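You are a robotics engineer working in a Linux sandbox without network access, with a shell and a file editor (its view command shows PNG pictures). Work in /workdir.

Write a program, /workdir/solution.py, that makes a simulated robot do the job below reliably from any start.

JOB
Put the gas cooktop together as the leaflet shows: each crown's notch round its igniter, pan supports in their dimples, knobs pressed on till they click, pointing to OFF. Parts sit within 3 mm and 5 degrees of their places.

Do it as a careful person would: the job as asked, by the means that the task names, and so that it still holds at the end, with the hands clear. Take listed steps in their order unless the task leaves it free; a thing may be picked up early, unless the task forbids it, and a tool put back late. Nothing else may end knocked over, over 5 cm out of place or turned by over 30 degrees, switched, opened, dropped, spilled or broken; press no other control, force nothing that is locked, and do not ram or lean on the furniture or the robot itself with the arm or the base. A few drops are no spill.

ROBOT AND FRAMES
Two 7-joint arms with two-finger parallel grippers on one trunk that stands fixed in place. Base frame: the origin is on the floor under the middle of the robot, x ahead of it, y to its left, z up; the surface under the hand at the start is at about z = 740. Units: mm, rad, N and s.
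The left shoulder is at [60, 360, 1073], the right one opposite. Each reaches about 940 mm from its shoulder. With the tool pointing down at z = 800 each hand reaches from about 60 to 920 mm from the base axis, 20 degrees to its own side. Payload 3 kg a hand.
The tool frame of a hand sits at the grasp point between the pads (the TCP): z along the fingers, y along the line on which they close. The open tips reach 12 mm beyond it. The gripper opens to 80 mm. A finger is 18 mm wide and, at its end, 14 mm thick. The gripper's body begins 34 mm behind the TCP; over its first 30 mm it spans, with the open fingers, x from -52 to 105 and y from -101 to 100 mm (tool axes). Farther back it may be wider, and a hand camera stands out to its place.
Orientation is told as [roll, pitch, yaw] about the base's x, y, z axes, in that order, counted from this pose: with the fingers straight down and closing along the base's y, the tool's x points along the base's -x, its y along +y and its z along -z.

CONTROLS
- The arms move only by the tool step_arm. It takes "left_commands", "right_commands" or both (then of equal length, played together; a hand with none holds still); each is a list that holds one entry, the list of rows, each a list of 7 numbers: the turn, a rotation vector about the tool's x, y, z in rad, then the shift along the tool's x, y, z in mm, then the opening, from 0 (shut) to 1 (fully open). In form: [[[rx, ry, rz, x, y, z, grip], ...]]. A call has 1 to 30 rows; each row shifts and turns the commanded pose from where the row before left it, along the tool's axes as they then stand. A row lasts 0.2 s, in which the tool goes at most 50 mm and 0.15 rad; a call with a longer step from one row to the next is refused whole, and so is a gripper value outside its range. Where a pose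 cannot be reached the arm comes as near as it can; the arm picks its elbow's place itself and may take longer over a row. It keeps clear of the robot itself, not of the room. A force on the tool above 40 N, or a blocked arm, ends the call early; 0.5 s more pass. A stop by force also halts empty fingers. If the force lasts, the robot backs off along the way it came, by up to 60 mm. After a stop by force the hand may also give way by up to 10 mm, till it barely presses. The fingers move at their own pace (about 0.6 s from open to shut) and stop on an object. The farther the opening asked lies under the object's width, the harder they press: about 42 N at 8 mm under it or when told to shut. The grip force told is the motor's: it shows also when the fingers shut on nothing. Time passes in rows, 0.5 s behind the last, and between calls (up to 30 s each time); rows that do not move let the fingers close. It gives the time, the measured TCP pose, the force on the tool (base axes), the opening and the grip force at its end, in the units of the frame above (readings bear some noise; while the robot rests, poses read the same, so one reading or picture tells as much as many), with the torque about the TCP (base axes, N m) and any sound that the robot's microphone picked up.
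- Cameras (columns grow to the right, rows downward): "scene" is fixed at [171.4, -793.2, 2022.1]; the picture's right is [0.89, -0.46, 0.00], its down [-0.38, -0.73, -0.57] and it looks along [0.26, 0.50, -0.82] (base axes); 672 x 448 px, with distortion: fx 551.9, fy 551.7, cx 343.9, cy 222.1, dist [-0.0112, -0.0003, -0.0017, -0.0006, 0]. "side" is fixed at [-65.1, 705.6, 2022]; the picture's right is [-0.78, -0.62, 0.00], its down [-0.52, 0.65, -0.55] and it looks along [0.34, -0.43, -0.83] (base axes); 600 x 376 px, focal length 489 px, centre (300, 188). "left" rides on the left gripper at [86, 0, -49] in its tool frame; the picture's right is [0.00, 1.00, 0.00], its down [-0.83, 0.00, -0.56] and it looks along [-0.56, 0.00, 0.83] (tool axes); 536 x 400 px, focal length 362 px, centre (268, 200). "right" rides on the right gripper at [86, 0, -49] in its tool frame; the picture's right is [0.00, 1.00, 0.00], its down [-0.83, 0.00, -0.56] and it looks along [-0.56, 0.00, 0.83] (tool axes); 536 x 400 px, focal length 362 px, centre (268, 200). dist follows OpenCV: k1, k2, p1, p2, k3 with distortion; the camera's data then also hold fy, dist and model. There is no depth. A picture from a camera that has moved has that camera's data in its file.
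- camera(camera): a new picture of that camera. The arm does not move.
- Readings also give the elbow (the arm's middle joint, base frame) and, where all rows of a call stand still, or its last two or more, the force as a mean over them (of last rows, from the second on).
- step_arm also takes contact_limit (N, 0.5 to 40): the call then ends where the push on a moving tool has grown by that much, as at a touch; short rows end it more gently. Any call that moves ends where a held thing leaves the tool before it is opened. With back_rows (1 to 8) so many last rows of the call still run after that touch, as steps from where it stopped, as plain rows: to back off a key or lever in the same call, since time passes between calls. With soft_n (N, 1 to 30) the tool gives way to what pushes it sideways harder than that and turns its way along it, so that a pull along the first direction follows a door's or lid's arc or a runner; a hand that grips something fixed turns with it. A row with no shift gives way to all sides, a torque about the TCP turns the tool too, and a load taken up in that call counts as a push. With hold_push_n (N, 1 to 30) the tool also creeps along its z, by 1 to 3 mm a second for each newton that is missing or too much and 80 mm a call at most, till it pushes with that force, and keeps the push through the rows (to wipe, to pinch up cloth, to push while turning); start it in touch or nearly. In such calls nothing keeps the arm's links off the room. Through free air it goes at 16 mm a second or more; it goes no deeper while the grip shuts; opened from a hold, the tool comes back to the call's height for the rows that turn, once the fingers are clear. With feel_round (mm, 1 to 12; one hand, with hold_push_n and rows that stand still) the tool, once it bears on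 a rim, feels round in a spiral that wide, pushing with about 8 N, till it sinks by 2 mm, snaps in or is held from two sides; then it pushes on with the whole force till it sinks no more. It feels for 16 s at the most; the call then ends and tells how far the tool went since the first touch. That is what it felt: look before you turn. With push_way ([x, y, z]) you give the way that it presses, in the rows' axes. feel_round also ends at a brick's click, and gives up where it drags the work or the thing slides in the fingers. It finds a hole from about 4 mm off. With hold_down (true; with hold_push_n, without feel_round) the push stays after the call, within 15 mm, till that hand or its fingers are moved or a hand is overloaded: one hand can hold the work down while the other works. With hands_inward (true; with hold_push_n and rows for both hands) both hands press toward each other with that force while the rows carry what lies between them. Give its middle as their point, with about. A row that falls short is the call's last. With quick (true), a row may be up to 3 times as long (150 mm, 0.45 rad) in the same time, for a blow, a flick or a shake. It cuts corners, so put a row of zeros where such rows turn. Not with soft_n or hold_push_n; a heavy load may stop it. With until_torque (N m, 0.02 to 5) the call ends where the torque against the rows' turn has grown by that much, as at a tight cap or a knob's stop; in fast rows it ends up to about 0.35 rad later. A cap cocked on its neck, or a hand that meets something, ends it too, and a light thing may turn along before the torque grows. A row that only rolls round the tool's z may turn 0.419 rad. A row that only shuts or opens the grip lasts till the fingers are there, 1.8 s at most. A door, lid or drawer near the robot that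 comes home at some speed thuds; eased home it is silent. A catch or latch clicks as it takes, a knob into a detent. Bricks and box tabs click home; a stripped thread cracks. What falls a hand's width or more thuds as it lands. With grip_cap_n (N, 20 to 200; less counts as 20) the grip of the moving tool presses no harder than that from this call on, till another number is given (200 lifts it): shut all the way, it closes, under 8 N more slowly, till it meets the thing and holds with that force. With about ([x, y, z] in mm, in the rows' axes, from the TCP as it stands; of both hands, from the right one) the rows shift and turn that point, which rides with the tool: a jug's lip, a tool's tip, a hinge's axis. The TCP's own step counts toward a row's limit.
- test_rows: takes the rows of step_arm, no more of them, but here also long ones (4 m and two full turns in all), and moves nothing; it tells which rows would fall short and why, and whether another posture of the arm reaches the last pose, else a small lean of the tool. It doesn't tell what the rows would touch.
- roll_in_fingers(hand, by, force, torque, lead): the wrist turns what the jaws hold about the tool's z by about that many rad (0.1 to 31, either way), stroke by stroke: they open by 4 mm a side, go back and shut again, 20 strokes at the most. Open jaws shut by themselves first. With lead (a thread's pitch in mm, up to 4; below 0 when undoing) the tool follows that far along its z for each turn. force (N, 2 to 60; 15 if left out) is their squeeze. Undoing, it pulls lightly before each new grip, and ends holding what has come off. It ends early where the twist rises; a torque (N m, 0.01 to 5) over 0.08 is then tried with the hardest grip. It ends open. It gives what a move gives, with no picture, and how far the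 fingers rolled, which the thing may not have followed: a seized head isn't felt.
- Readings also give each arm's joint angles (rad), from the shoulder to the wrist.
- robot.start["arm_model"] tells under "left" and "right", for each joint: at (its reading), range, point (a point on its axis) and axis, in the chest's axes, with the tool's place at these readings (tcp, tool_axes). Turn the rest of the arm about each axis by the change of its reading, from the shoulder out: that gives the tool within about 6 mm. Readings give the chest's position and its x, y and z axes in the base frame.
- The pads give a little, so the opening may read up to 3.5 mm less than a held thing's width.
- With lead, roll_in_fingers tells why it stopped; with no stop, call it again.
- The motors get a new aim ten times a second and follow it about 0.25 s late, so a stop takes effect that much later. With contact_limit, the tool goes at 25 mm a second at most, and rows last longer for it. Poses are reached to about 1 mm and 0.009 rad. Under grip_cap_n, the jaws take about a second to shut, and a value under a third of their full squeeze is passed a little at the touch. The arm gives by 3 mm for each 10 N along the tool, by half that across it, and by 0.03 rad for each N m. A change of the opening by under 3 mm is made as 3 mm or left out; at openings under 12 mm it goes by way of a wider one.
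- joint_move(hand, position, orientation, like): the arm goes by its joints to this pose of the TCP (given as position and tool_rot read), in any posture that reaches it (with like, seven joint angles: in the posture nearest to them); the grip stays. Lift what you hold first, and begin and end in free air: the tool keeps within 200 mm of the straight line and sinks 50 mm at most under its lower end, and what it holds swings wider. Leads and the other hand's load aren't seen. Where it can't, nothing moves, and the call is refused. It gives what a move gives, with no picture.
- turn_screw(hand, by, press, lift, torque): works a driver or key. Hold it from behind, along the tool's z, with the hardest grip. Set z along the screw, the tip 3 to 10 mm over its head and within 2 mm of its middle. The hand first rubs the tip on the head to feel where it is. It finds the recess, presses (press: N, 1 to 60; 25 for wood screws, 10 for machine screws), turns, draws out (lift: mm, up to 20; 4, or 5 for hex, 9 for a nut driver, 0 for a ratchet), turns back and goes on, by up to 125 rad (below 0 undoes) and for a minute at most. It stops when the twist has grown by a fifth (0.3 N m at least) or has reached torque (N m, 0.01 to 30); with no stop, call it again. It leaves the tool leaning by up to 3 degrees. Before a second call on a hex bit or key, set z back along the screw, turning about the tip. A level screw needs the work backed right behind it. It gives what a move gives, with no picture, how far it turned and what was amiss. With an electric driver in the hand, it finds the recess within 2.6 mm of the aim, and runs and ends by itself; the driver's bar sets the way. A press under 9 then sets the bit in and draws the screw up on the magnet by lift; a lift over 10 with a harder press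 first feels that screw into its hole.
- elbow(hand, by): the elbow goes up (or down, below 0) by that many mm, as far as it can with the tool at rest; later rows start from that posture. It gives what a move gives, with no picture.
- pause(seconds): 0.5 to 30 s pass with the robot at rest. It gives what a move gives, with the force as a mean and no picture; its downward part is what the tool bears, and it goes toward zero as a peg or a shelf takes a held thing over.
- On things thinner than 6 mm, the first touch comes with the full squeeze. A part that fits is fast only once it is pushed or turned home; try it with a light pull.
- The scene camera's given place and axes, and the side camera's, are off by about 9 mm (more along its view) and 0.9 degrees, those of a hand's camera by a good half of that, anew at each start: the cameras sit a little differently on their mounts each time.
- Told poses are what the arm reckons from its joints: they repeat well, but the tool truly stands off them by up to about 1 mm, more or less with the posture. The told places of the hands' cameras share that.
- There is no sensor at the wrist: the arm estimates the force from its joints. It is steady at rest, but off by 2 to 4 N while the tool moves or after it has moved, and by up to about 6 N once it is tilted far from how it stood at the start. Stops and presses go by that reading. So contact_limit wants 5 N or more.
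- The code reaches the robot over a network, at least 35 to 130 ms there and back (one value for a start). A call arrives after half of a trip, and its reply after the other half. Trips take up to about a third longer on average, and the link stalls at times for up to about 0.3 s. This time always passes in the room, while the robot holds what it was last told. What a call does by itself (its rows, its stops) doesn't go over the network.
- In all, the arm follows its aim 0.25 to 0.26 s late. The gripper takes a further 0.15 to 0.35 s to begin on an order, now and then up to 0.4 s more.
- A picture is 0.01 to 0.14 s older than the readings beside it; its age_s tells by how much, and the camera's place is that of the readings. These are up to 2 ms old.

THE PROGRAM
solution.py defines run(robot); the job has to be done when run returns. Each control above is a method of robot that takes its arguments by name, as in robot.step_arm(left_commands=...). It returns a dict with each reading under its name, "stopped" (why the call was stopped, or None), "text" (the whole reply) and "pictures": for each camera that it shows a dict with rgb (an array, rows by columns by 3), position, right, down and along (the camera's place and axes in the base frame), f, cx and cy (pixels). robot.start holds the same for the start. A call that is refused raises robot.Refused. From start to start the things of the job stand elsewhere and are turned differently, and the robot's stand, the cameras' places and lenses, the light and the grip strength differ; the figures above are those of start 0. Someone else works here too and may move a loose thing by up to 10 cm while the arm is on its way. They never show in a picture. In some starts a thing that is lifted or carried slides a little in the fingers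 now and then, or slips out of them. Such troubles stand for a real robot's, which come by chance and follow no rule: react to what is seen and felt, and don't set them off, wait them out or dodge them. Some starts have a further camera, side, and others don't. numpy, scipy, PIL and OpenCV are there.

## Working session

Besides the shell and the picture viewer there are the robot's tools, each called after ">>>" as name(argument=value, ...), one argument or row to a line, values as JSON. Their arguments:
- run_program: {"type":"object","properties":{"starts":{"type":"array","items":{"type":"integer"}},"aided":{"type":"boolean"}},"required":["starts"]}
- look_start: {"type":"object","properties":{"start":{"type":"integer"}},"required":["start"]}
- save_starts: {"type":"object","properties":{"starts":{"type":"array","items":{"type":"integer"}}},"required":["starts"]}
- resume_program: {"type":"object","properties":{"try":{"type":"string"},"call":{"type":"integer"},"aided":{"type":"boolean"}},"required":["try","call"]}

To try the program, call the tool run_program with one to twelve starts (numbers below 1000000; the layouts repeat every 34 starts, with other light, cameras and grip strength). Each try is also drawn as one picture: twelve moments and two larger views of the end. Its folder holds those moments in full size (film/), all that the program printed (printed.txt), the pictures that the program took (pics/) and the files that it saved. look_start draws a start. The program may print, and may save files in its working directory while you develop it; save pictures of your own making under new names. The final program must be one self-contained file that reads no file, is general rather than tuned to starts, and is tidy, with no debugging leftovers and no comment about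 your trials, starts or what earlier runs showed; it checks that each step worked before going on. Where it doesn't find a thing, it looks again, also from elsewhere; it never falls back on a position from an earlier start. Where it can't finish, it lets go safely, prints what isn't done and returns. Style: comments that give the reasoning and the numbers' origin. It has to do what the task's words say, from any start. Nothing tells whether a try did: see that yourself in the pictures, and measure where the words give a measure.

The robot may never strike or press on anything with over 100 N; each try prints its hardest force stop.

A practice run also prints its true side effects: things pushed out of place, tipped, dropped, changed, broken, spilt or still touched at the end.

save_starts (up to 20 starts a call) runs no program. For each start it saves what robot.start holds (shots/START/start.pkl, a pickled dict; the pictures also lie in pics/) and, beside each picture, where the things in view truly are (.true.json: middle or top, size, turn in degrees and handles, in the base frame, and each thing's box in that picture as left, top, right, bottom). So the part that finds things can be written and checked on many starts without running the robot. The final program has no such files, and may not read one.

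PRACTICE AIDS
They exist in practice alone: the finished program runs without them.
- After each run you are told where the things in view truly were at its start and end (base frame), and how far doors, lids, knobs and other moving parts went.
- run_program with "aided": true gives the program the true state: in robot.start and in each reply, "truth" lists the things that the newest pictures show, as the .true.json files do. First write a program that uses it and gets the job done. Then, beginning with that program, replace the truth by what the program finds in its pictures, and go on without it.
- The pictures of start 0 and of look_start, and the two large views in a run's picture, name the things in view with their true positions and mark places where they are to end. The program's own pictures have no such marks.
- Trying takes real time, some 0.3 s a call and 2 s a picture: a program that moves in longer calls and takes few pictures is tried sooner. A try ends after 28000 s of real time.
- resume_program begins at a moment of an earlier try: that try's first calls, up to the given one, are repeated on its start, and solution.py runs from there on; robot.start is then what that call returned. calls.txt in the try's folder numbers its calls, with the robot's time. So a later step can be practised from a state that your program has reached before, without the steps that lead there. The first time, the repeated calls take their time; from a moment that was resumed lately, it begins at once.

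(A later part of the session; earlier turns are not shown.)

```bash
cd /workdir && cat src/60_job.py
```

```text
# ---------------------------------------------------------------------------- the job

TRAVEL_Z = 870.0        # of an empty hand, whose tips then clear a seated pan support
PARKING_Z = 1060.0      # the tips then clear the top of the leaflet by 40 mm
SURVEY_HEIGHT = 530.0   # of the camera over the table, of which it then takes in 780 by 580 mm
# How far over its seat a part is lined up: 5 mm or more above the cup, spindle or dimple.
HOVER = {"crown": 20.0, "cap": 14.0, "support": 15.0, "seal": 31.0, "knob": 30.0}
MEETING = np.array([430.0, 0.0, 1040.0])    # where the hands meet: high, and short of the leaflet


class Job:
    def __init__(self, robot):
        self.arms = [Arm(robot, "right"), Arm(robot, "left")]
        self.scene = None
        self.leaflet_home = None
        self.searches = 0
        self.fallen = set()     # the kinds of which a part may lie any way up
        self.refusal = robot.Refused

    # ------------------------------------------------------------------------ getting about

    def parking(self, arm):
        """High at the arm's own side; the left one has to stay short of the wall."""
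        if arm.side == "right":
            return stance((340, -600, PARKING_Z), 0)
        y = 420 if self.scene is None else np.clip(self.scene.cooktop.p[1] + WALLS[1] - 210, 420, 680)
        return stance((340, y, PARKING_Z), 0)

    def travel(self, arm, goal):
        for other in self.arms:
            if other is not arm and apart(other.at, self.parking(other)) > 20:
                self.find_way(other, self.parking(other))
        self.find_way(arm, goal)

    def find_way(self, arm, goal):
        arm.raise_elbow()
        if self.scene is None:
            return arm.go(goal)     # both ends are higher than anything on the table
        if arm.load:
            # Carried just over the plate, a part that slips out doesn't fall far.
            lowest = PLATE_Z + 12 + arm.load.kind.grip_height
        else:
            lowest = TRAVEL_Z if apart(arm.at, goal) > 40 else min(arm.at[2], goal[2])
        for path in islice(routes(arm, goal, Relief(self.scene.bodies()), lowest), 10):
            if arm.can_follow(path):
                return arm.go(*path, pace=30.0 if arm.load else 45.0)
        arm.refused.append(goal)
        raise NoWay(f"the {arm.side} arm finds no free way")

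    # ------------------------------------------------------------------------ looking round

    def look_from(self, arm, x, y, tilt):
        """A wide view from over this spot, looking ahead by the tilt (degrees)."""
        back = SURVEY_HEIGHT * np.tan(np.radians(tilt))
        aim = np.array([x + back, np.clip(y, arm.shoulder[1] - 260, arm.shoulder[1] + 260), TABLE_Z])
        self.travel(arm, arm.outlook(aim, SURVEY_HEIGHT, back, 0.0))
        return arm.look()

    def overview(self, arm, shift=(0, 0)):
        """Four views of the arm's half of the table."""
        one, other = self.scene.cooktop.p[1] + np.array((-90, -430) if arm.side == "right" else (250, 560))
        for x, y, tilt in ((400, one, 5), (400, other, 5), (590, other, 20), (590, one, 20)):
            yield self.look_from(arm, x + shift[0], y + shift[1], tilt)

    def look_at(self, arm, aim, height, twist):
        """A close view from an upright hand at this height over the aim, with its wrist turned (degrees)."""
        yaw = arm.middle_yaw(aim) - arm.outward * np.radians(twist)
        ahead = (height - CAMERA_IN_TOOL.p[2]) * np.tan(CAMERA_TILT) - CAMERA_IN_TOOL.p[0]
        self.travel(arm, arm.drawn_in(stance(aim + height * UP - ahead * heading(yaw), yaw)))
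        return arm.look()

    def calibrate(self, arm, views):
        aim = self.scene.cooktop((0, -50, 0) if arm.side == "right" else (0, 170, 0))
        views = views + [self.look_at(arm, aim, *how) for how in ((190, -60), (110, -80), (60, 0), (110, 80))]
        arm.mount, fit = calibrate(views, arm.mount, self.scene.cooktop)
        if fit.match < 0.4:
            raise Setback(f"the {arm.side} camera's pictures of the plate don't agree")
        self.scene.cooktop = Pose.level(*fit.pose.p[:2], PLATE_Z, fit.pose.yaw)

    def survey(self):
        for (x, tilt), arm in product(((400, 5), (560, 15), (300, 10)), self.arms):
            fit = find_cooktop(self.look_from(arm, x, 300 if arm.side == "left" else -100, tilt))
            if fit:
                self.scene = Scene(Pose.level(*fit.pose.p[:2], PLATE_Z, fit.pose.yaw))
                break
        else:
            raise Setback("the cooktop wasn't found")
        views = []
        for arm in sorted(self.arms, key=lambda other: other is not arm):
            views += self.overview(arm)
            self.calibrate(arm, views[-4:])
        fit = find_leaflet(views[2:4] + views[6:], self.scene.cooktop)
        self.leaflet_home = self.scene.leaflet = fit.pose if fit else self.look_for_leaflet()
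        self.scene.take_in([part for view, kind in product(views, [*ROUND_KINDS, SUPPORT])
                            for part in self.scene.sightings(view, kind, view.aim(TABLE_Z), 420)])

    def look_for_leaflet(self):
        middle = self.scene.cooktop.p[1] + 70
        for x, tilt in ((540, 20), (460, 30)):
            views = [self.look_from(arm, x, middle + 170 * arm.outward, tilt) for arm in self.arms]
            fit = find_leaflet(views, self.scene.cooktop)
            if fit:
                return fit.pose
        return None

    def views_round(self, point):
        """Views down on a point from several sides, first by the nearer hand."""
        arms = sorted(self.arms, key=lambda arm: np.linalg.norm(point - arm.shoulder)
                      + 0.2 * np.linalg.norm(point - arm.at[:3]))
        # The steep view sees behind the slab; in the slanting one, less light glares on black tops.
        for arm, (back, side) in product(arms, ((130, -50), (50, 50), (90, 0))):
            yaw = arm.bearing(point)
            aim = np.r_[point[:2], TABLE_Z] + side * heading(yaw + np.pi / 2)
            try:
                # From this height the camera takes in 15 cm or more all round.
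                self.travel(arm, self.scene.lifted_clear(arm, arm.outlook(aim, 360.0, back, yaw)))
            except NoWay:
                continue
            arm.set_jaws(FULL_OPENING)
            yield arm.look()

    def look_round(self, kind, point):
        """Look for a part that has fallen or been moved near this point."""
        views = list(islice(self.views_round(point), 2))
        if kind not in self.fallen:
            return self.scene.take_in([part for view in views
                                       for part in self.scene.sightings(view, kind, point, 220)])
        # It may have come to rest on a cup or on other parts.  Chance matches stay under 0.55,
        # and nothing is mistaken for a support; a poorer match is tried when searching is in vain.
        least = 0.4 if kind is SUPPORT else max(0.62 - 0.06 * self.searches, 0.45)
        for lift in (0.0, 14.0, 30.0):
            if views and self.scene.lacks(kind):
                strays = self.scene.strays(views, kind, point, 220, lift)
                self.scene.take_in([part for part in strays if part.match > least])

    def look_anew(self, part):
        self.scene.loose.remove(part)
        self.look_round(part.kind, part.middle)

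    def search(self, kind):
        """Look over the table again, each time from somewhat other places."""
        self.fallen.add(kind)
        shift = 50 * heading(2.4 * self.searches)
        for arm in sorted(self.arms, key=lambda arm: -apart(arm.at, self.parking(arm))):
            hunches = [part for view in self.overview(arm, shift)
                       for part in self.scene.strays([view], kind, view.aim(TABLE_Z), 420)]
            for part in sorted(hunches, key=lambda part: -part.match)[:3]:
                self.look_round(kind, part.middle)
                if not self.scene.lacks(kind):
                    return
        self.searches += 1

    # ------------------------------------------------------------------------ taking a part

    @staticmethod
    def refit(view, part, reach):
        """Fit a loose part anew, within reach (mm) of where it was."""
        level = abs(part.pose.R[2, 2]) > 0.998
        spread = (0, 0, 0, 0.05 * (part.kind is SUPPORT)) if level else (1, 0.03, 0.03, 0.08)
        frame = Pose(part.middle, np.eye(3))
        fit = fit_shape([view], part.kind.shape, part.pose, (reach, reach, *spread), reach, frame)
        return Part(part.kind, fit.pose, fit.match * (fit.count >= 20))

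    def watch(self, arm, part):
        """Look at the part below the hand; tells whether it lies still, as it was thought to."""
        kind, view = part.kind, arm.look()
        seen = self.refit(view, part, 6)
        if kind in self.fallen and kind is not SUPPORT:
            # Only from this near do a seal's two faces differ; the right one fits better by 0.04 to 0.2.
            flipped = kind.resting(turn((np.pi, 0, 0)) @ part.pose.R, part.foot)
            other = self.refit(view, Part(kind, flipped), 6)
            seen = other if other.match > seen.match + 0.02 else seen
        if seen.match < 0.5:
            self.look_anew(part)
            raise Setback(f"the {kind.name} has been moved")
        if kind.mark is not None and seen.upright:
            pose, clarity = find_mark(view, kind, seen.pose)
            pose = pose if clarity > 1.5 else seen.pose
            seen.pose = fit_shape([view], kind.marked_shape, pose, (1, 1, 0, 0, 0, 0.05), 1).pose
        moved = np.linalg.norm(seen.middle - part.middle)
        part.pose = seen.pose
        return moved < 3

    def choose(self, seat):
        """The part for this seat that is easiest to take."""
        parts = self.scene.known(seat.kind)
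        if not parts:
            raise Setback(f"no {seat.kind.name} was found")
        # What has fallen onto the cooktop has to go before anything else is set down there.
        parts = [part for part in parts
                 if self.scene.on_slab(part.middle, 0 if part.upright else part.kind.radius)] or parts
        options = [(grip.cost, part) for part in parts
                   for grip in grips(self.arms, part, seat, self.scene)[:1]]
        if options:
            return min(options, key=lambda option: option[0])[1]
        for part in parts:
            if self.make_room(part, seat):
                return part
        for arm in self.arms:
            arm.refused.clear()
        self.fallen.add(seat.kind)
        self.look_anew(parts[0])
        raise Setback(f"no hand can get at the {seat.kind.name}")

    def make_room(self, part, seat):
        """Set a neighbour aside or slide the leaflet, if a hand then gets at the part."""
        scene = self.scene
        neighbours = [(other, scene.empty_seats(other.kind)[0]) for other in scene.loose if other is not part]
        neighbours += [(other.part, other) for other in scene.seats if other.kind is SUPPORT and other.part]
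        for other, its_seat in neighbours:
            if (np.linalg.norm(other.middle - part.middle) < other.kind.radius + 130
                    and grips(self.arms, part, seat, scene.without(other))
                    and grips(self.arms, other, its_seat, scene)):
                if its_seat.part:
                    self.unseat(its_seat)
                self.set_aside(self.take(other, its_seat).arm, its_seat, shun=part.middle)
                return True
        sideways = (60, -60, 100, -100, 45, -45, 30, -30, 0, 150, -150, 220, -220)
        for back, along in product((0, 25, 70), sideways):
            shift = scene.cooktop.R @ (back, along, 0)
            if leaflet_grip(self.arms, scene, shift) and grips(
                    self.arms, part, seat, replace(scene, leaflet=scene.leaflet.shifted(shift))):
                self.slide_leaflet(shift)
                return True
        return False

    def slide_leaflet(self, shift):
        found = leaflet_grip(self.arms, self.scene, shift)
        if not found:
            raise Setback("no hand can slide the leaflet")
        arm, at = found
        self.travel(arm, backed_off(at, 60))
        arm.set_jaws(50)
        start = arm.at
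        if not arm.move(at, pace=5.0, contact_limit=8):
            arm.set_jaws(0)
            arm.move(arm.at + stance(shift, 0), pace=5.0, contact_limit=20)
            arm.set_jaws(50)
            self.scene.leaflet = self.scene.leaflet.shifted((arm.at[:3] - at[:3]) * (1, 1, 0))
            start = backed_off(arm.at, 60)
        arm.go(start, pace=10.0)
        self.scene.leaflet = self.look_for_leaflet() or self.scene.leaflet

    def take(self, part, seat):
        """Close a hand on a part for this seat."""
        still, missed = False, []
        for _ in range(7):
            found = grips(self.arms, part, seat, self.scene)
            if not found:
                break
            grip, relief = found[0], self.scene.relief_round(part.kind, part.middle)
            arm = grip.arm
            hovers = (raised(grip.at, by) for by in (70, 100, 130))
            above = next(at for at in hovers if in_sight(at, part, relief))
            if not still or apart(arm.at, above) > 25:
                self.travel(arm, above)
                arm.set_jaws(gaping(part.kind))
                still = self.watch(arm, part)
            # If the part is still there after a miss, something may hide it from below: the jaws will tell.
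            elif self.close_on(arm, part, grip.at, in_sight(grip.at, part, relief) and not missed):
                return grip
            else:
                still = False
                missed.append(grip)
        for grip in missed:
            grip.arm.refused.append(grip.at)
        self.fallen.add(part.kind)
        self.look_anew(part)
        raise Setback(f"the {part.kind.name} couldn't be gripped")

    def close_on(self, arm, part, at, visible):
        """Go down round the part and grip it, unless it has been moved meanwhile."""
        top = arm.at[2]
        arm.go(raised(at, top - at[2]))
        # A fingertip that lands on a part strikes hard if the arm is folded up.  So there is
        # one look with the tips still just over the part's top, and one at the grip's height.
        for height in (22, 0):
            arm.move(raised(at, height), pace=5.0, contact_limit=8)
            seen = self.refit(arm.look(), part, 3) if visible else part
            # In the hand's shadow less of the outline shows.
            if seen.match < 0.2 or np.linalg.norm(seen.middle - part.middle) > 3:
                break
            if arm.at[2] > at[2] + height + 2.5:
                arm.refused.append(at)
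                break
            at = at + stance((seen.middle - part.middle) * (1, 1, 0), 0)
            part.pose = seen.pose
        else:
            if apart(arm.at, at) > 1:
                arm.move(at, pace=5.0, contact_limit=8)
            if self.clasp(arm, part):
                self.scene.loose.remove(part)
                return True
        arm.go(raised(arm.at, top - arm.at[2]))
        return False

    def clasp(self, arm, part):
        """Shut the jaws; if they don't find the part's width, they open again."""
        arm.set_jaws(0)
        if not -3.5 < arm.opening - part.kind.grip_width < 5:
            arm.set_jaws(gaping(part.kind))
            return False
        arm.load, arm.hold = part, squared(part.kind, arm.tool.inverse() * part.pose)
        return True

    def hand_over(self, giver):
        """Turn a part over: the other hand takes it from the opposite side, with its jaws crosswise.

        Gives the arm that has the part in the end.
        """
        taker, = (arm for arm in self.arms if arm is not giver)
        part, kind = giver.load, giver.load.kind
        # Turned this way about their own axes, the hands keep the left elbow away from the wall.
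        facing = {arm: stance(MEETING, 0, *np.radians((-60, -90) if arm.side == "left" else (30, 90)))
                  for arm in self.arms}
        back = {arm: stance((0, 60 * arm.outward, 0), 0) for arm in self.arms}
        upright = {arm: stance(MEETING + (0, 280 * arm.outward, 0), 0) for arm in self.arms}
        self.travel(giver, upright[giver])
        # The giver makes up for a slant in its grip, so that the part faces the taker squarely.
        offer = tool_pose(facing[giver]) * Pose(np.zeros(3), turn((0, -slant(giver.hold), 0)))
        giver.go(stance_of(offer, 0.0), pace=30.0)
        part.pose = giver.tool * giver.hold
        at = stance(part.pose(kind.grip_height * UP), *facing[taker][3:])
        taker.go(upright[taker], at + back[taker])
        taker.set_jaws(gaping(kind))
        taker.move(at, pace=5.0, contact_limit=8)
        if apart(taker.at, at) < 3 and self.clasp(taker, part):
            giver.set_jaws(gaping(kind))
            giver.load = None
        for arm in sorted(self.arms, key=lambda arm: arm.load is not None):
            arm.go(arm.at + back[arm], upright[arm], pace=30.0)
        return giver if giver.load else taker

    # ------------------------------------------------------------------------ setting it down

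    def check_hold(self, arm, view):
        """Measure anew how the part sits in the fingers, where it may have slid by some mm."""
        kind = arm.load.kind
        if arm.opening < kind.grip_width - 3.5:
            raise Setback(f"the {kind.name} has slipped")
        # The pointer is seen too much aslant here to tell a knob's turn better than before the grip.
        turning = 0.03 if kind.family in ("crown", "support") else 0
        frame = Pose(view.tool((0, 0, 3.5)), view.tool.R)
        fits = []
        for slide in ((0, 0, 0), (0, 0, 4), (4, 0, 0), (-4, 0, 0), (0, 0, 8)):
            fits.append(fit_shape([view], kind.marked_shape, view.tool * arm.hold.shifted(slide),
                                  (1.5, 0.5, 0.7, 0, 0.01, turning), 3, frame))
            if fits[-1].match > 0.55:
                break
        fit = max(fits, key=lambda fit: fit.match + 0.15 * (fit is fits[0]))
        if fit.match < 0.25:
            raise Setback(f"the {kind.name} has shifted in the fingers")
        # A cap's glossy rim may hardly show against its crown; such a fit only tells that it is there.
        if fit.match > 0.45:
            arm.hold = view.tool.inverse() * fit.pose

    def let_go(self, arm):
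        part = arm.load
        part.pose = arm.tool * arm.hold
        arm.set_jaws(gaping(part.kind))
        arm.load = None
        self.scene.loose.append(part)
        arm.move(raised(arm.at, 55), pace=15.0)
        return part

    def put_down(self, arm):
        """Lower the held part till it bears on something, and let go of it."""
        kind, flipped = arm.load.kind, upside_down(arm.hold)
        height = Part(kind, arm.tool * arm.hold).foot[2] - TABLE_Z
        arm.move(raised(arm.at, -min(height + 4, headroom(arm.at))), pace=4.0, contact_limit=6)
        part = self.let_go(arm)
        part.pose = lying(kind, np.r_[part.middle[:2], self.scene.floor(part.middle)], part.pose.yaw, flipped)
        return part

    def set_aside(self, arm, seat, shun=None):
        """Put the part on a free spot of the table, from which it can be taken to its seat."""
        at = staging_stance(arm, self.arms, seat, self.scene, shun)
        if at is None:
            self.look_anew(self.put_down(arm))
            raise Setback("there is no room on the table")
        self.travel(arm, raised(at, 30))
        self.put_down(arm)

    def plate_in(self, view, parts):
        """The cooktop as this view has it, which takes out what the arm's posture adds."""
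        frame = Pose(view.tool.p * (1, 1, 0) + PLATE_Z * UP, np.eye(3))
        fit = fit_shape([view], COOKTOP, self.scene.cooktop, (1.5, 1.5, 0.5, 0, 0, 0.003), 2.5, frame,
                        bodies_of(self.scene.seated + parts))
        return fit.pose if fit.match > 0.4 and fit.count > 30 else self.scene.cooktop

    def line_up(self, arm, seat):
        """Bring the part over its seat; gives the stance that puts it home."""
        kind, home = seat.kind, seat.pose(self.scene.cooktop)
        cost, pose, at = best_setting(arm, kind, arm.hold, like_poses(kind, home),
                                      self.scene.relief_round(kind, home.p))
        if np.isinf(cost):
            raise Setback(f"the {kind.name} can't be seated in this grip")
        on_plate = self.scene.cooktop.inverse() * pose
        self.travel(arm, raised(at, HOVER[kind.family] + 6))
        for _ in range(4):
            view = arm.look()
            self.check_hold(arm, view)
            plate = self.plate_in(view, [Part(kind, view.tool * arm.hold)])
            at = stance_holding(arm, arm.hold, plate * on_plate)
            off = apart(raised(at, arm.at[2] - at[2]), arm.at)
            arm.go(raised(at, HOVER[kind.family]))
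            if off < 1.5:
                break
        return at

    def put_home(self, arm, seat):
        kind = seat.kind
        at = self.line_up(arm, seat)
        arm.heard = ""
        arm.move(raised(at, -3), pace=2.5, contact_limit=6)
        # Caps and supports have 2 mm of play; feeling round with them would drag what lies beneath.
        if arm.at[2] > at[2] + 3 and kind.family not in ("cap", "support"):
            arm.stay(10, hold_push_n=6, feel_round=4)
        if arm.at[2] > at[2] + 4:
            raise Setback(f"the {kind.name} doesn't go in")
        if kind is SEAL:
            arm.move(raised(arm.at, -8), pace=1.0, contact_limit=14)
        if kind is KNOB:
            # A push fit takes up to about 25 N, and the force that is told may be 4 N off.
            for push in (30, 37, 37):
                if not arm.heard:
                    arm.move(raised(arm.at, -16), pace=1.0, contact_limit=push)
            if not arm.heard:
                raise Setback("the knob doesn't click")
        self.inspect(arm, seat, self.let_go(arm))

    def seen_home(self, view, seat, part):
        """The part's pose, if the view shows it in its seat."""
        kind = seat.kind
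        plate = self.plate_in(view, [part])
        home = min(like_poses(kind, seat.pose(plate)), key=lambda pose: abs(wrap(pose.yaw - part.pose.yaw)))
        turning = 0.2 if kind.mark is not None else 0.05 * (kind is SUPPORT)
        above = [other.part for other in self.scene.seats if other.below is seat and other.part]
        spread = (1, 1, 2, 0.02, 0.02, turning)
        fit = fit_shape([view], kind.marked_shape, home, spread, 3, screens=bodies_of(above))
        # One picture tells depth poorly, and no part can lie lower than its seat.
        sight = fit.pose.p - view.camera.p
        pose = fit.pose.shifted(sight * max(home.p[2] - fit.pose.p[2], 0) / sight[2])
        error = home.inverse() * pose
        # The task allows 3 mm and 5 degrees; what is left over covers the measurement.
        # A wide part stands on something as soon as its rim is 2 mm high.
        if (fit.match > 0.55 and np.linalg.norm(error.p) < 2.2 and error.tilt * kind.radius < 2
                and max(error.tilt, abs(error.yaw)) < np.radians(3.4)):
            return pose
        return None

    def inspect(self, arm, seat, part):
        """Check that the part sits in its place; if it doesn't, it stays among the loose ones."""
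        pose = self.seen_home(arm.look(), seat, part)
        if not pose:
            arm.move(arm.drawn_in(raised(arm.at, 40)))
            pose = self.seen_home(arm.look(), seat, part)
        if not pose:
            self.fallen.add(seat.kind)
            self.look_anew(part)
            raise Setback(f"the {seat.kind.name} doesn't sit right")
        self.scene.loose.remove(part)
        part.pose, seat.part = pose, part

    # ------------------------------------------------------------------------ the whole job

    def still_home(self, seat):
        # From straight above, a black cap doesn't stand out against the black disc beneath it.
        aim = seat.part.middle
        arm = min(self.arms, key=lambda arm: np.linalg.norm(aim - arm.shoulder))
        return any(self.seen_home(self.look_at(arm, aim, 80, twist), seat, seat.part)
                   for twist in (-45, 15, -100))

    def unseat(self, seat):
        part, seat.part = seat.part, None
        self.scene.loose.append(part)
        self.fallen.add(part.kind)
        return part

    def review(self):
        """Look at the burners again, in case a later step has knocked one; tells whether all is well."""
        well = True
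        for seat in self.scene.seats:
            if seat.kind is SUPPORT and seat.part:
                if not self.still_home(seat.below):
                    well, support = False, self.unseat(seat)
                    self.unseat(seat.below)
                    self.set_aside(self.take(support, seat).arm, seat)
                elif not self.still_home(seat):
                    well = False
                    self.unseat(seat)
        return well

    def empty_hands(self):
        """After a setback: set aside what is still held, and look for what has slipped out."""
        for arm in self.arms:
            if arm.load:
                kind = arm.load.kind
                self.fallen.add(kind)
                arm.stay(3)     # time for empty jaws to shut
                if arm.opening > 2.5:
                    self.set_aside(arm, self.scene.empty_seats(kind)[0])
                else:
                    arm.load = None
                    self.look_round(kind, arm.at[:3])

    def persist(self, what, step, *arguments, tries=3):
        """Try a step till it tells that it is done."""
        for _ in range(tries):
            try:
                self.empty_hands()
                if step(*arguments) is not False:
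                    return True
            except (Setback, self.refusal) as setback:
                print(f"{what}: {setback}")
        return False

    def fill(self, seat):
        if self.scene.lacks(seat.kind):
            self.search(seat.kind)
        grip = self.take(self.choose(seat), seat)
        if grip.direct:
            self.put_home(grip.arm, seat)
        elif upside_down(grip.arm.hold):
            self.set_aside(self.hand_over(grip.arm), seat)
        else:
            self.set_aside(grip.arm, seat)
        return grip.direct

    def assemble(self):
        """Fill the seats in their order, going back to any that has had to be emptied again."""
        given_up = set()
        for _ in range(2 * len(self.scene.seats)):
            seat = next((seat for seat in self.scene.seats if not seat.part and seat not in given_up
                         and (seat.below is None or seat.below.part)), None)
            if seat is None:
                if self.persist("last look", self.review, tries=1):
                    return
            elif not self.persist(seat.name, self.fill, seat, tries=15):
                given_up.add(seat)

    def leaflet_shift(self):
        """The way back to where the leaflet stood."""
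        middle = (LEAFLET_BASE[0][1] / 2, 0, 0)
        return self.leaflet_home(middle) - self.scene.leaflet(middle) if self.leaflet_home else np.zeros(3)

    def restore_leaflet(self):
        if np.linalg.norm(self.leaflet_shift()) > 20:
            self.slide_leaflet(self.leaflet_shift())
        return bool(np.linalg.norm(self.leaflet_shift()) <= 20)

    def withdraw(self):
        for arm in self.arms:
            self.find_way(arm, self.parking(arm))

    def run(self):
        for arm in self.arms:
            arm.move(raised(arm.at, PARKING_Z - arm.at[2]))
        if not self.persist("looking round", self.survey):
            return print("Not done: nothing could be put in place.")
        self.assemble()
        undone = [seat.name for seat in self.scene.seats if not seat.part]
        if not self.persist("leaflet", self.restore_leaflet):
            undone.append("the leaflet isn't back in its place")
        for arm in self.arms:
            if arm.load:
                self.put_down(arm)
        self.persist("withdrawing", self.withdraw)
        print("Not done: " + ", ".join(undone) if undone else "The cooktop is put together.")


def run(robot):
    Job(robot).run()
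```

```bash
cd /workdir && cat src/00_head.py src/40_arm.py
```

```text
"""Assemble the gas cooktop in the leaflet's order: crowns, caps, pan supports, seals, knobs.

Everything is measured with the two hand cameras, by fitting the known shapes of the
things to the edges in the pictures.  The printed plate of the cooktop doubles as the
target on which each camera's mount is calibrated.  A part is looked at again just before
it is gripped, in the fingers just before it is set down, and once more on its seat.

A part that has been moved or has slipped is looked for anew.  One that can only be fetched
with a slanting hand is first set down on a free spot, and one that lies upside down is turned
over by passing it to the other hand.

Lengths are in mm and angles in rad.  The sizes of the things and of the hand were
measured in close-up pictures; heights of a thing count from its underside.
"""
from dataclasses import dataclass, field, replace
from functools import cached_property, lru_cache
from itertools import islice, product

import cv2
import numpy as np
from scipy.ndimage import gaussian_filter1d, map_coordinates, maximum_filter
from scipy.spatial.transform import Rotation

UP = np.array([0.0, 0.0, 1.0])
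TABLE_Z = 740.0
PLATE_Z = TABLE_Z + 50.0        # the steel plate lies on a slab of worktop


# ---------------------------------------------------------------------------- poses

def turn(vector):
    return Rotation.from_rotvec(vector).as_matrix()


def wrap(angle, period=2 * np.pi):
    return (angle + period / 2) % period - period / 2


def unit(vector):
    return vector / np.linalg.norm(vector)


def heading(angle):
    return np.array([np.cos(angle), np.sin(angle), 0.0])


@dataclass
class Pose:
    """Where a frame stands: its origin, and its axes as columns."""
    p: np.ndarray
    R: np.ndarray

    @staticmethod
    def level(x, y, z, yaw=0.0):
        return Pose(np.array([x, y, z], float), turn(yaw * UP))

    def __call__(self, points):
        return np.asarray(points, float) @ self.R.T + self.p

    def __mul__(self, inner):
        return Pose(self(inner.p), self.R @ inner.R)

    def inverse(self):
        return Pose(-self.p @ self.R, self.R.T)

    def shifted(self, shift):
        return Pose(self.p + shift, self.R)

    def moved(self, step, frame):
        """Shifted by step[:3] along the frame's axes and turned by step[3:] about them."""
        return frame * Pose(np.asarray(step[:3], float), turn(step[3:])) * frame.inverse() * self

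    @property
    def yaw(self):
        return np.arctan2(self.R[1, 0], self.R[0, 0])

    @property
    def tilt(self):
        return np.arccos(np.clip(self.R[2, 2], -1, 1))


# ---------------------------------------------------------------------------- the arms

FULL_OPENING = 80.0
TOOL_DOWN = np.diag([-1.0, 1.0, -1.0])


class Setback(Exception):
    """A step didn't work; it may be tried again after a fresh look."""


class NoWay(Setback):
    """An arm can't get to where it is wanted; nothing has moved."""


def stance(point, yaw, lean=0.0, roll=0.0):
    """A pose of the tool as x, y, z, yaw, lean and roll.

    The camera looks toward the yaw, which is not wrapped since the wrist has end stops.
    A positive lean points the fingers the same way and brings the camera underneath.
    Without roll the jaws close on the level.
    """
    return np.array([*point, yaw, lean, roll], float)


def tool_pose(at):
    return Pose(at[:3], Rotation.from_euler("xyz", (at[5], -at[4], at[3])).as_matrix() @ TOOL_DOWN)


def stance_of(tool, near_yaw):
    roll, pitch, yaw = Rotation.from_matrix(tool.R @ TOOL_DOWN).as_euler("xyz")
    return stance(tool.p, near_yaw + wrap(yaw - near_yaw), -pitch, roll)


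def apart(one, other):
    """How far two stances are apart, with turns counted as arcs of 100 mm radius."""
    return np.linalg.norm((one - other) * (1, 1, 1, 100, 100, 100))


def raised(at, by):
    return at + stance(by * UP, 0)


def backed_off(at, by):
    return at - stance(by * tool_pose(at).R[:, 2], 0)


def between(path, pace, turning=0.14):
    """Stances along a path, at most pace (mm) and turning (rad) apart, without the first one."""
    for start, end in zip(path, path[1:]):
        leg = end - start
        # In a leaning hand, yaw and roll turn about nearly the same axis and may add up.
        angle = np.hypot(abs(leg[3]) + abs(leg[5]), leg[4])
        count = np.ceil(max(np.linalg.norm(leg[:3]) / pace, angle / turning, 1))
        yield from np.linspace(start, end, int(count) + 1)[1:]


class Arm:
    def __init__(self, robot, side):
        self.robot, self.side = robot, side
        self.outward = 1 if side == "left" else -1
        self.shoulder = np.add(robot.start["chest position"], robot.start["arm_model"][side]["point"][1])
        self.mount = np.zeros(6)
        self.heard = ""
        self.refused = []               # stances that it has turned out not to reach
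        self.read(robot.start)
        self.grip = self.opening        # the opening asked for
        self.load = None                # the part in the fingers
        self.hold = None                # its pose in the tool frame

    def read(self, reply):
        self.tool = Pose(np.array(reply[self.side + "_position"], float),
                         Rotation.from_euler("xyz", reply[self.side + "_tool_rot"]).as_matrix() @ TOOL_DOWN)
        # With the tool downward, the joints that turn about the vertical add up to its yaw;
        # the left arm's are mirrored.
        joints = reply[self.side + "_joint angles"]
        yaw = self.outward * (joints[6] - joints[0] - joints[2]) if self.tool.R[2, 2] < -0.5 else 0.0
        self.at = stance_of(self.tool, yaw)
        self.opening = reply[self.side + "_gripper_width"]
        self.elbow = np.array(reply[self.side + "_elbow"], float)
        self.heard += str(reply.get("heard", ""))

    def commands(self, stances):
        rows, last = [], self.tool
        for at in stances:
            step = last.inverse() * tool_pose(at)
            rows.append([*Rotation.from_matrix(step.R).as_rotvec(), *step.p,
                         np.clip(self.grip / FULL_OPENING, 0, 1)])
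            last = tool_pose(at)
        return {self.side + "_commands": [np.array(rows).tolist()]}

    def play(self, stances, **options):
        """One call through these stances; tells why it was stopped, if it was."""
        reply = self.robot.step_arm(**self.commands(stances), **options)
        self.read(reply)
        if "out of reach" in reply["text"] and not reply["stopped"] and apart(self.at, stances[-1]) > 4:
            self.refused.append(stances[-1])
            return "out of reach"
        return reply["stopped"]

    def stay(self, rows, **options):
        """One call whose rows stand still."""
        still = [0.0] * 6 + [min(self.grip / FULL_OPENING, 1.0)]
        reply = self.robot.step_arm(**{self.side + "_commands": [[still] * rows]}, **options)
        self.read(reply)
        return reply["stopped"]

    def move(self, *path, pace=45.0, **options):
        """Go through these stances in straight lines; still rows keep the corners sharp."""
        stances = []
        for leg in zip((self.at, *path), path):
            if len(path) == 1 or apart(*leg) > 0.01:
                stances += [*between(leg, pace), leg[1]]
        for chunk in np.array_split(stances + [path[-1]], len(stances) // 30 + 1):
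            # Rows are steps, so each call has to begin where the one before was to end.
            if np.linalg.norm(self.at[:3] - chunk[0][:3]) > pace + 4:
                return "it fell short"
            stopped = self.play(chunk, **options)
            if stopped:
                return stopped
        return "it fell short" if np.linalg.norm(self.at[:3] - path[-1][:3]) > 6 else None

    def go(self, *path, **options):
        stopped = self.move(*path, **options)
        if stopped:
            raise Setback(f"the {self.side} arm was stopped: {stopped}")

    def can_follow(self, path):
        """Whether the robot itself finds the path within reach and clear of its own body."""
        stances = list(between([self.at, *path], 400.0, 1.2))
        return "fall short" not in self.robot.test_rows(**self.commands(stances))["text"]

    def raise_elbow(self):
        """From move to move the elbow drifts aside, toward the wall and the joints' ends."""
        aside = np.cross(heading(self.bearing(self.wrist(self.at).p)), self.elbow - self.shoulder)[2]
        if abs(aside) > 90 and self.tool.R[2, 2] < -0.5:
            self.read(self.robot.elbow(hand=self.side, by=abs(aside) / 2))

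    def set_jaws(self, opening):
        self.grip = opening
        self.stay(2)

    def look(self):
        picture = self.robot.camera(camera=self.side)["pictures"][self.side]
        return View(picture, self.tool.p, self.opening, self.mount)

    def wrist(self, at):
        """The wrist's frame, with z back along the forearm and y along the hinge, inward.

        It lies 210 mm behind the TCP and 88 mm aside.  The elbow is taken to stand upright,
        327 mm from the shoulder and 393 mm from the wrist; the forearm aims 0.21 rad over it.
        """
        along = tool_pose(at).R[:, 2]
        behind = at[:3] - 210 * along
        forearm = self.shoulder - behind
        for _ in range(2):
            hinge = unit(np.cross(along, forearm))
            wrist = behind + 88 * np.cross(hinge, along)
            back = self.shoulder - wrist
            reach = np.linalg.norm(back)
            rise = np.arccos(np.clip((reach ** 2 + 393 ** 2 - 327 ** 2) / (2 * 393 * reach), -1, 1)) + 0.21
            forearm = turn(rise * unit(np.cross(back, UP))) @ back / reach
        hinge = -self.outward * unit(np.cross(along, forearm))
        return Pose(wrist, np.column_stack([np.cross(hinge, forearm), hinge, forearm]))

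    def bearing(self, point):
        return np.arctan2(point[1] - self.shoulder[1], point[0] - self.shoulder[0])

    def strain(self, at):
        """0 for an easy stance, 1 at the edge of what the arm should be asked for.

        The wrist can be 173 to 719 mm from the shoulder, and the last joint turns 164 degrees
        either way from a middle that lies 45 degrees inward.
        """
        reach = np.linalg.norm(self.wrist(at).p - self.shoulder)
        twist = abs(np.degrees(at[3] - self.middle_yaw(at)))
        return max((reach - 640) / 75, (260 - reach) / 75, (twist - 110) / 45, 0)

    def has_refused(self, at):
        return any(apart(raised(at, other[2] - at[2]), other) < 40 for other in self.refused)

    def middle_yaw(self, point):
        return self.bearing(point) - np.radians(45) * self.outward

    def unwound(self, at):
        """The same pose, with the yaw counted from the middle of the wrist's range."""
        middle = self.middle_yaw(at)
        return stance(at[:3], middle + wrap(at[3] - middle), *at[4:])

    def drawn_in(self, at):
        """The stance moved toward the shoulder, if that is needed to reach it with ease."""
        inward = stance(-10 * heading(self.bearing(at)), 0)
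        return min((at + k * inward for k in range(30)), key=lambda near: max(self.strain(near), 0.6))

    def outlook(self, aim, height, back, yaw):
        """The stance whose camera looks at the aim from this high, and from about this far back."""
        def from_back(back):
            aimed = stance((0, 0, 0), yaw, np.arctan2(back, height) - CAMERA_TILT)
            camera = aim + height * UP - back * heading(yaw)
            return aimed + stance(camera - tool_pose(aimed)(CAMERA_IN_TOOL.p), 0)

        stances = [from_back(back + more) for more in sorted(range(-100, 300, 10), key=abs)]
        return min(stances, key=lambda at: max(self.strain(at), 0.7))
```

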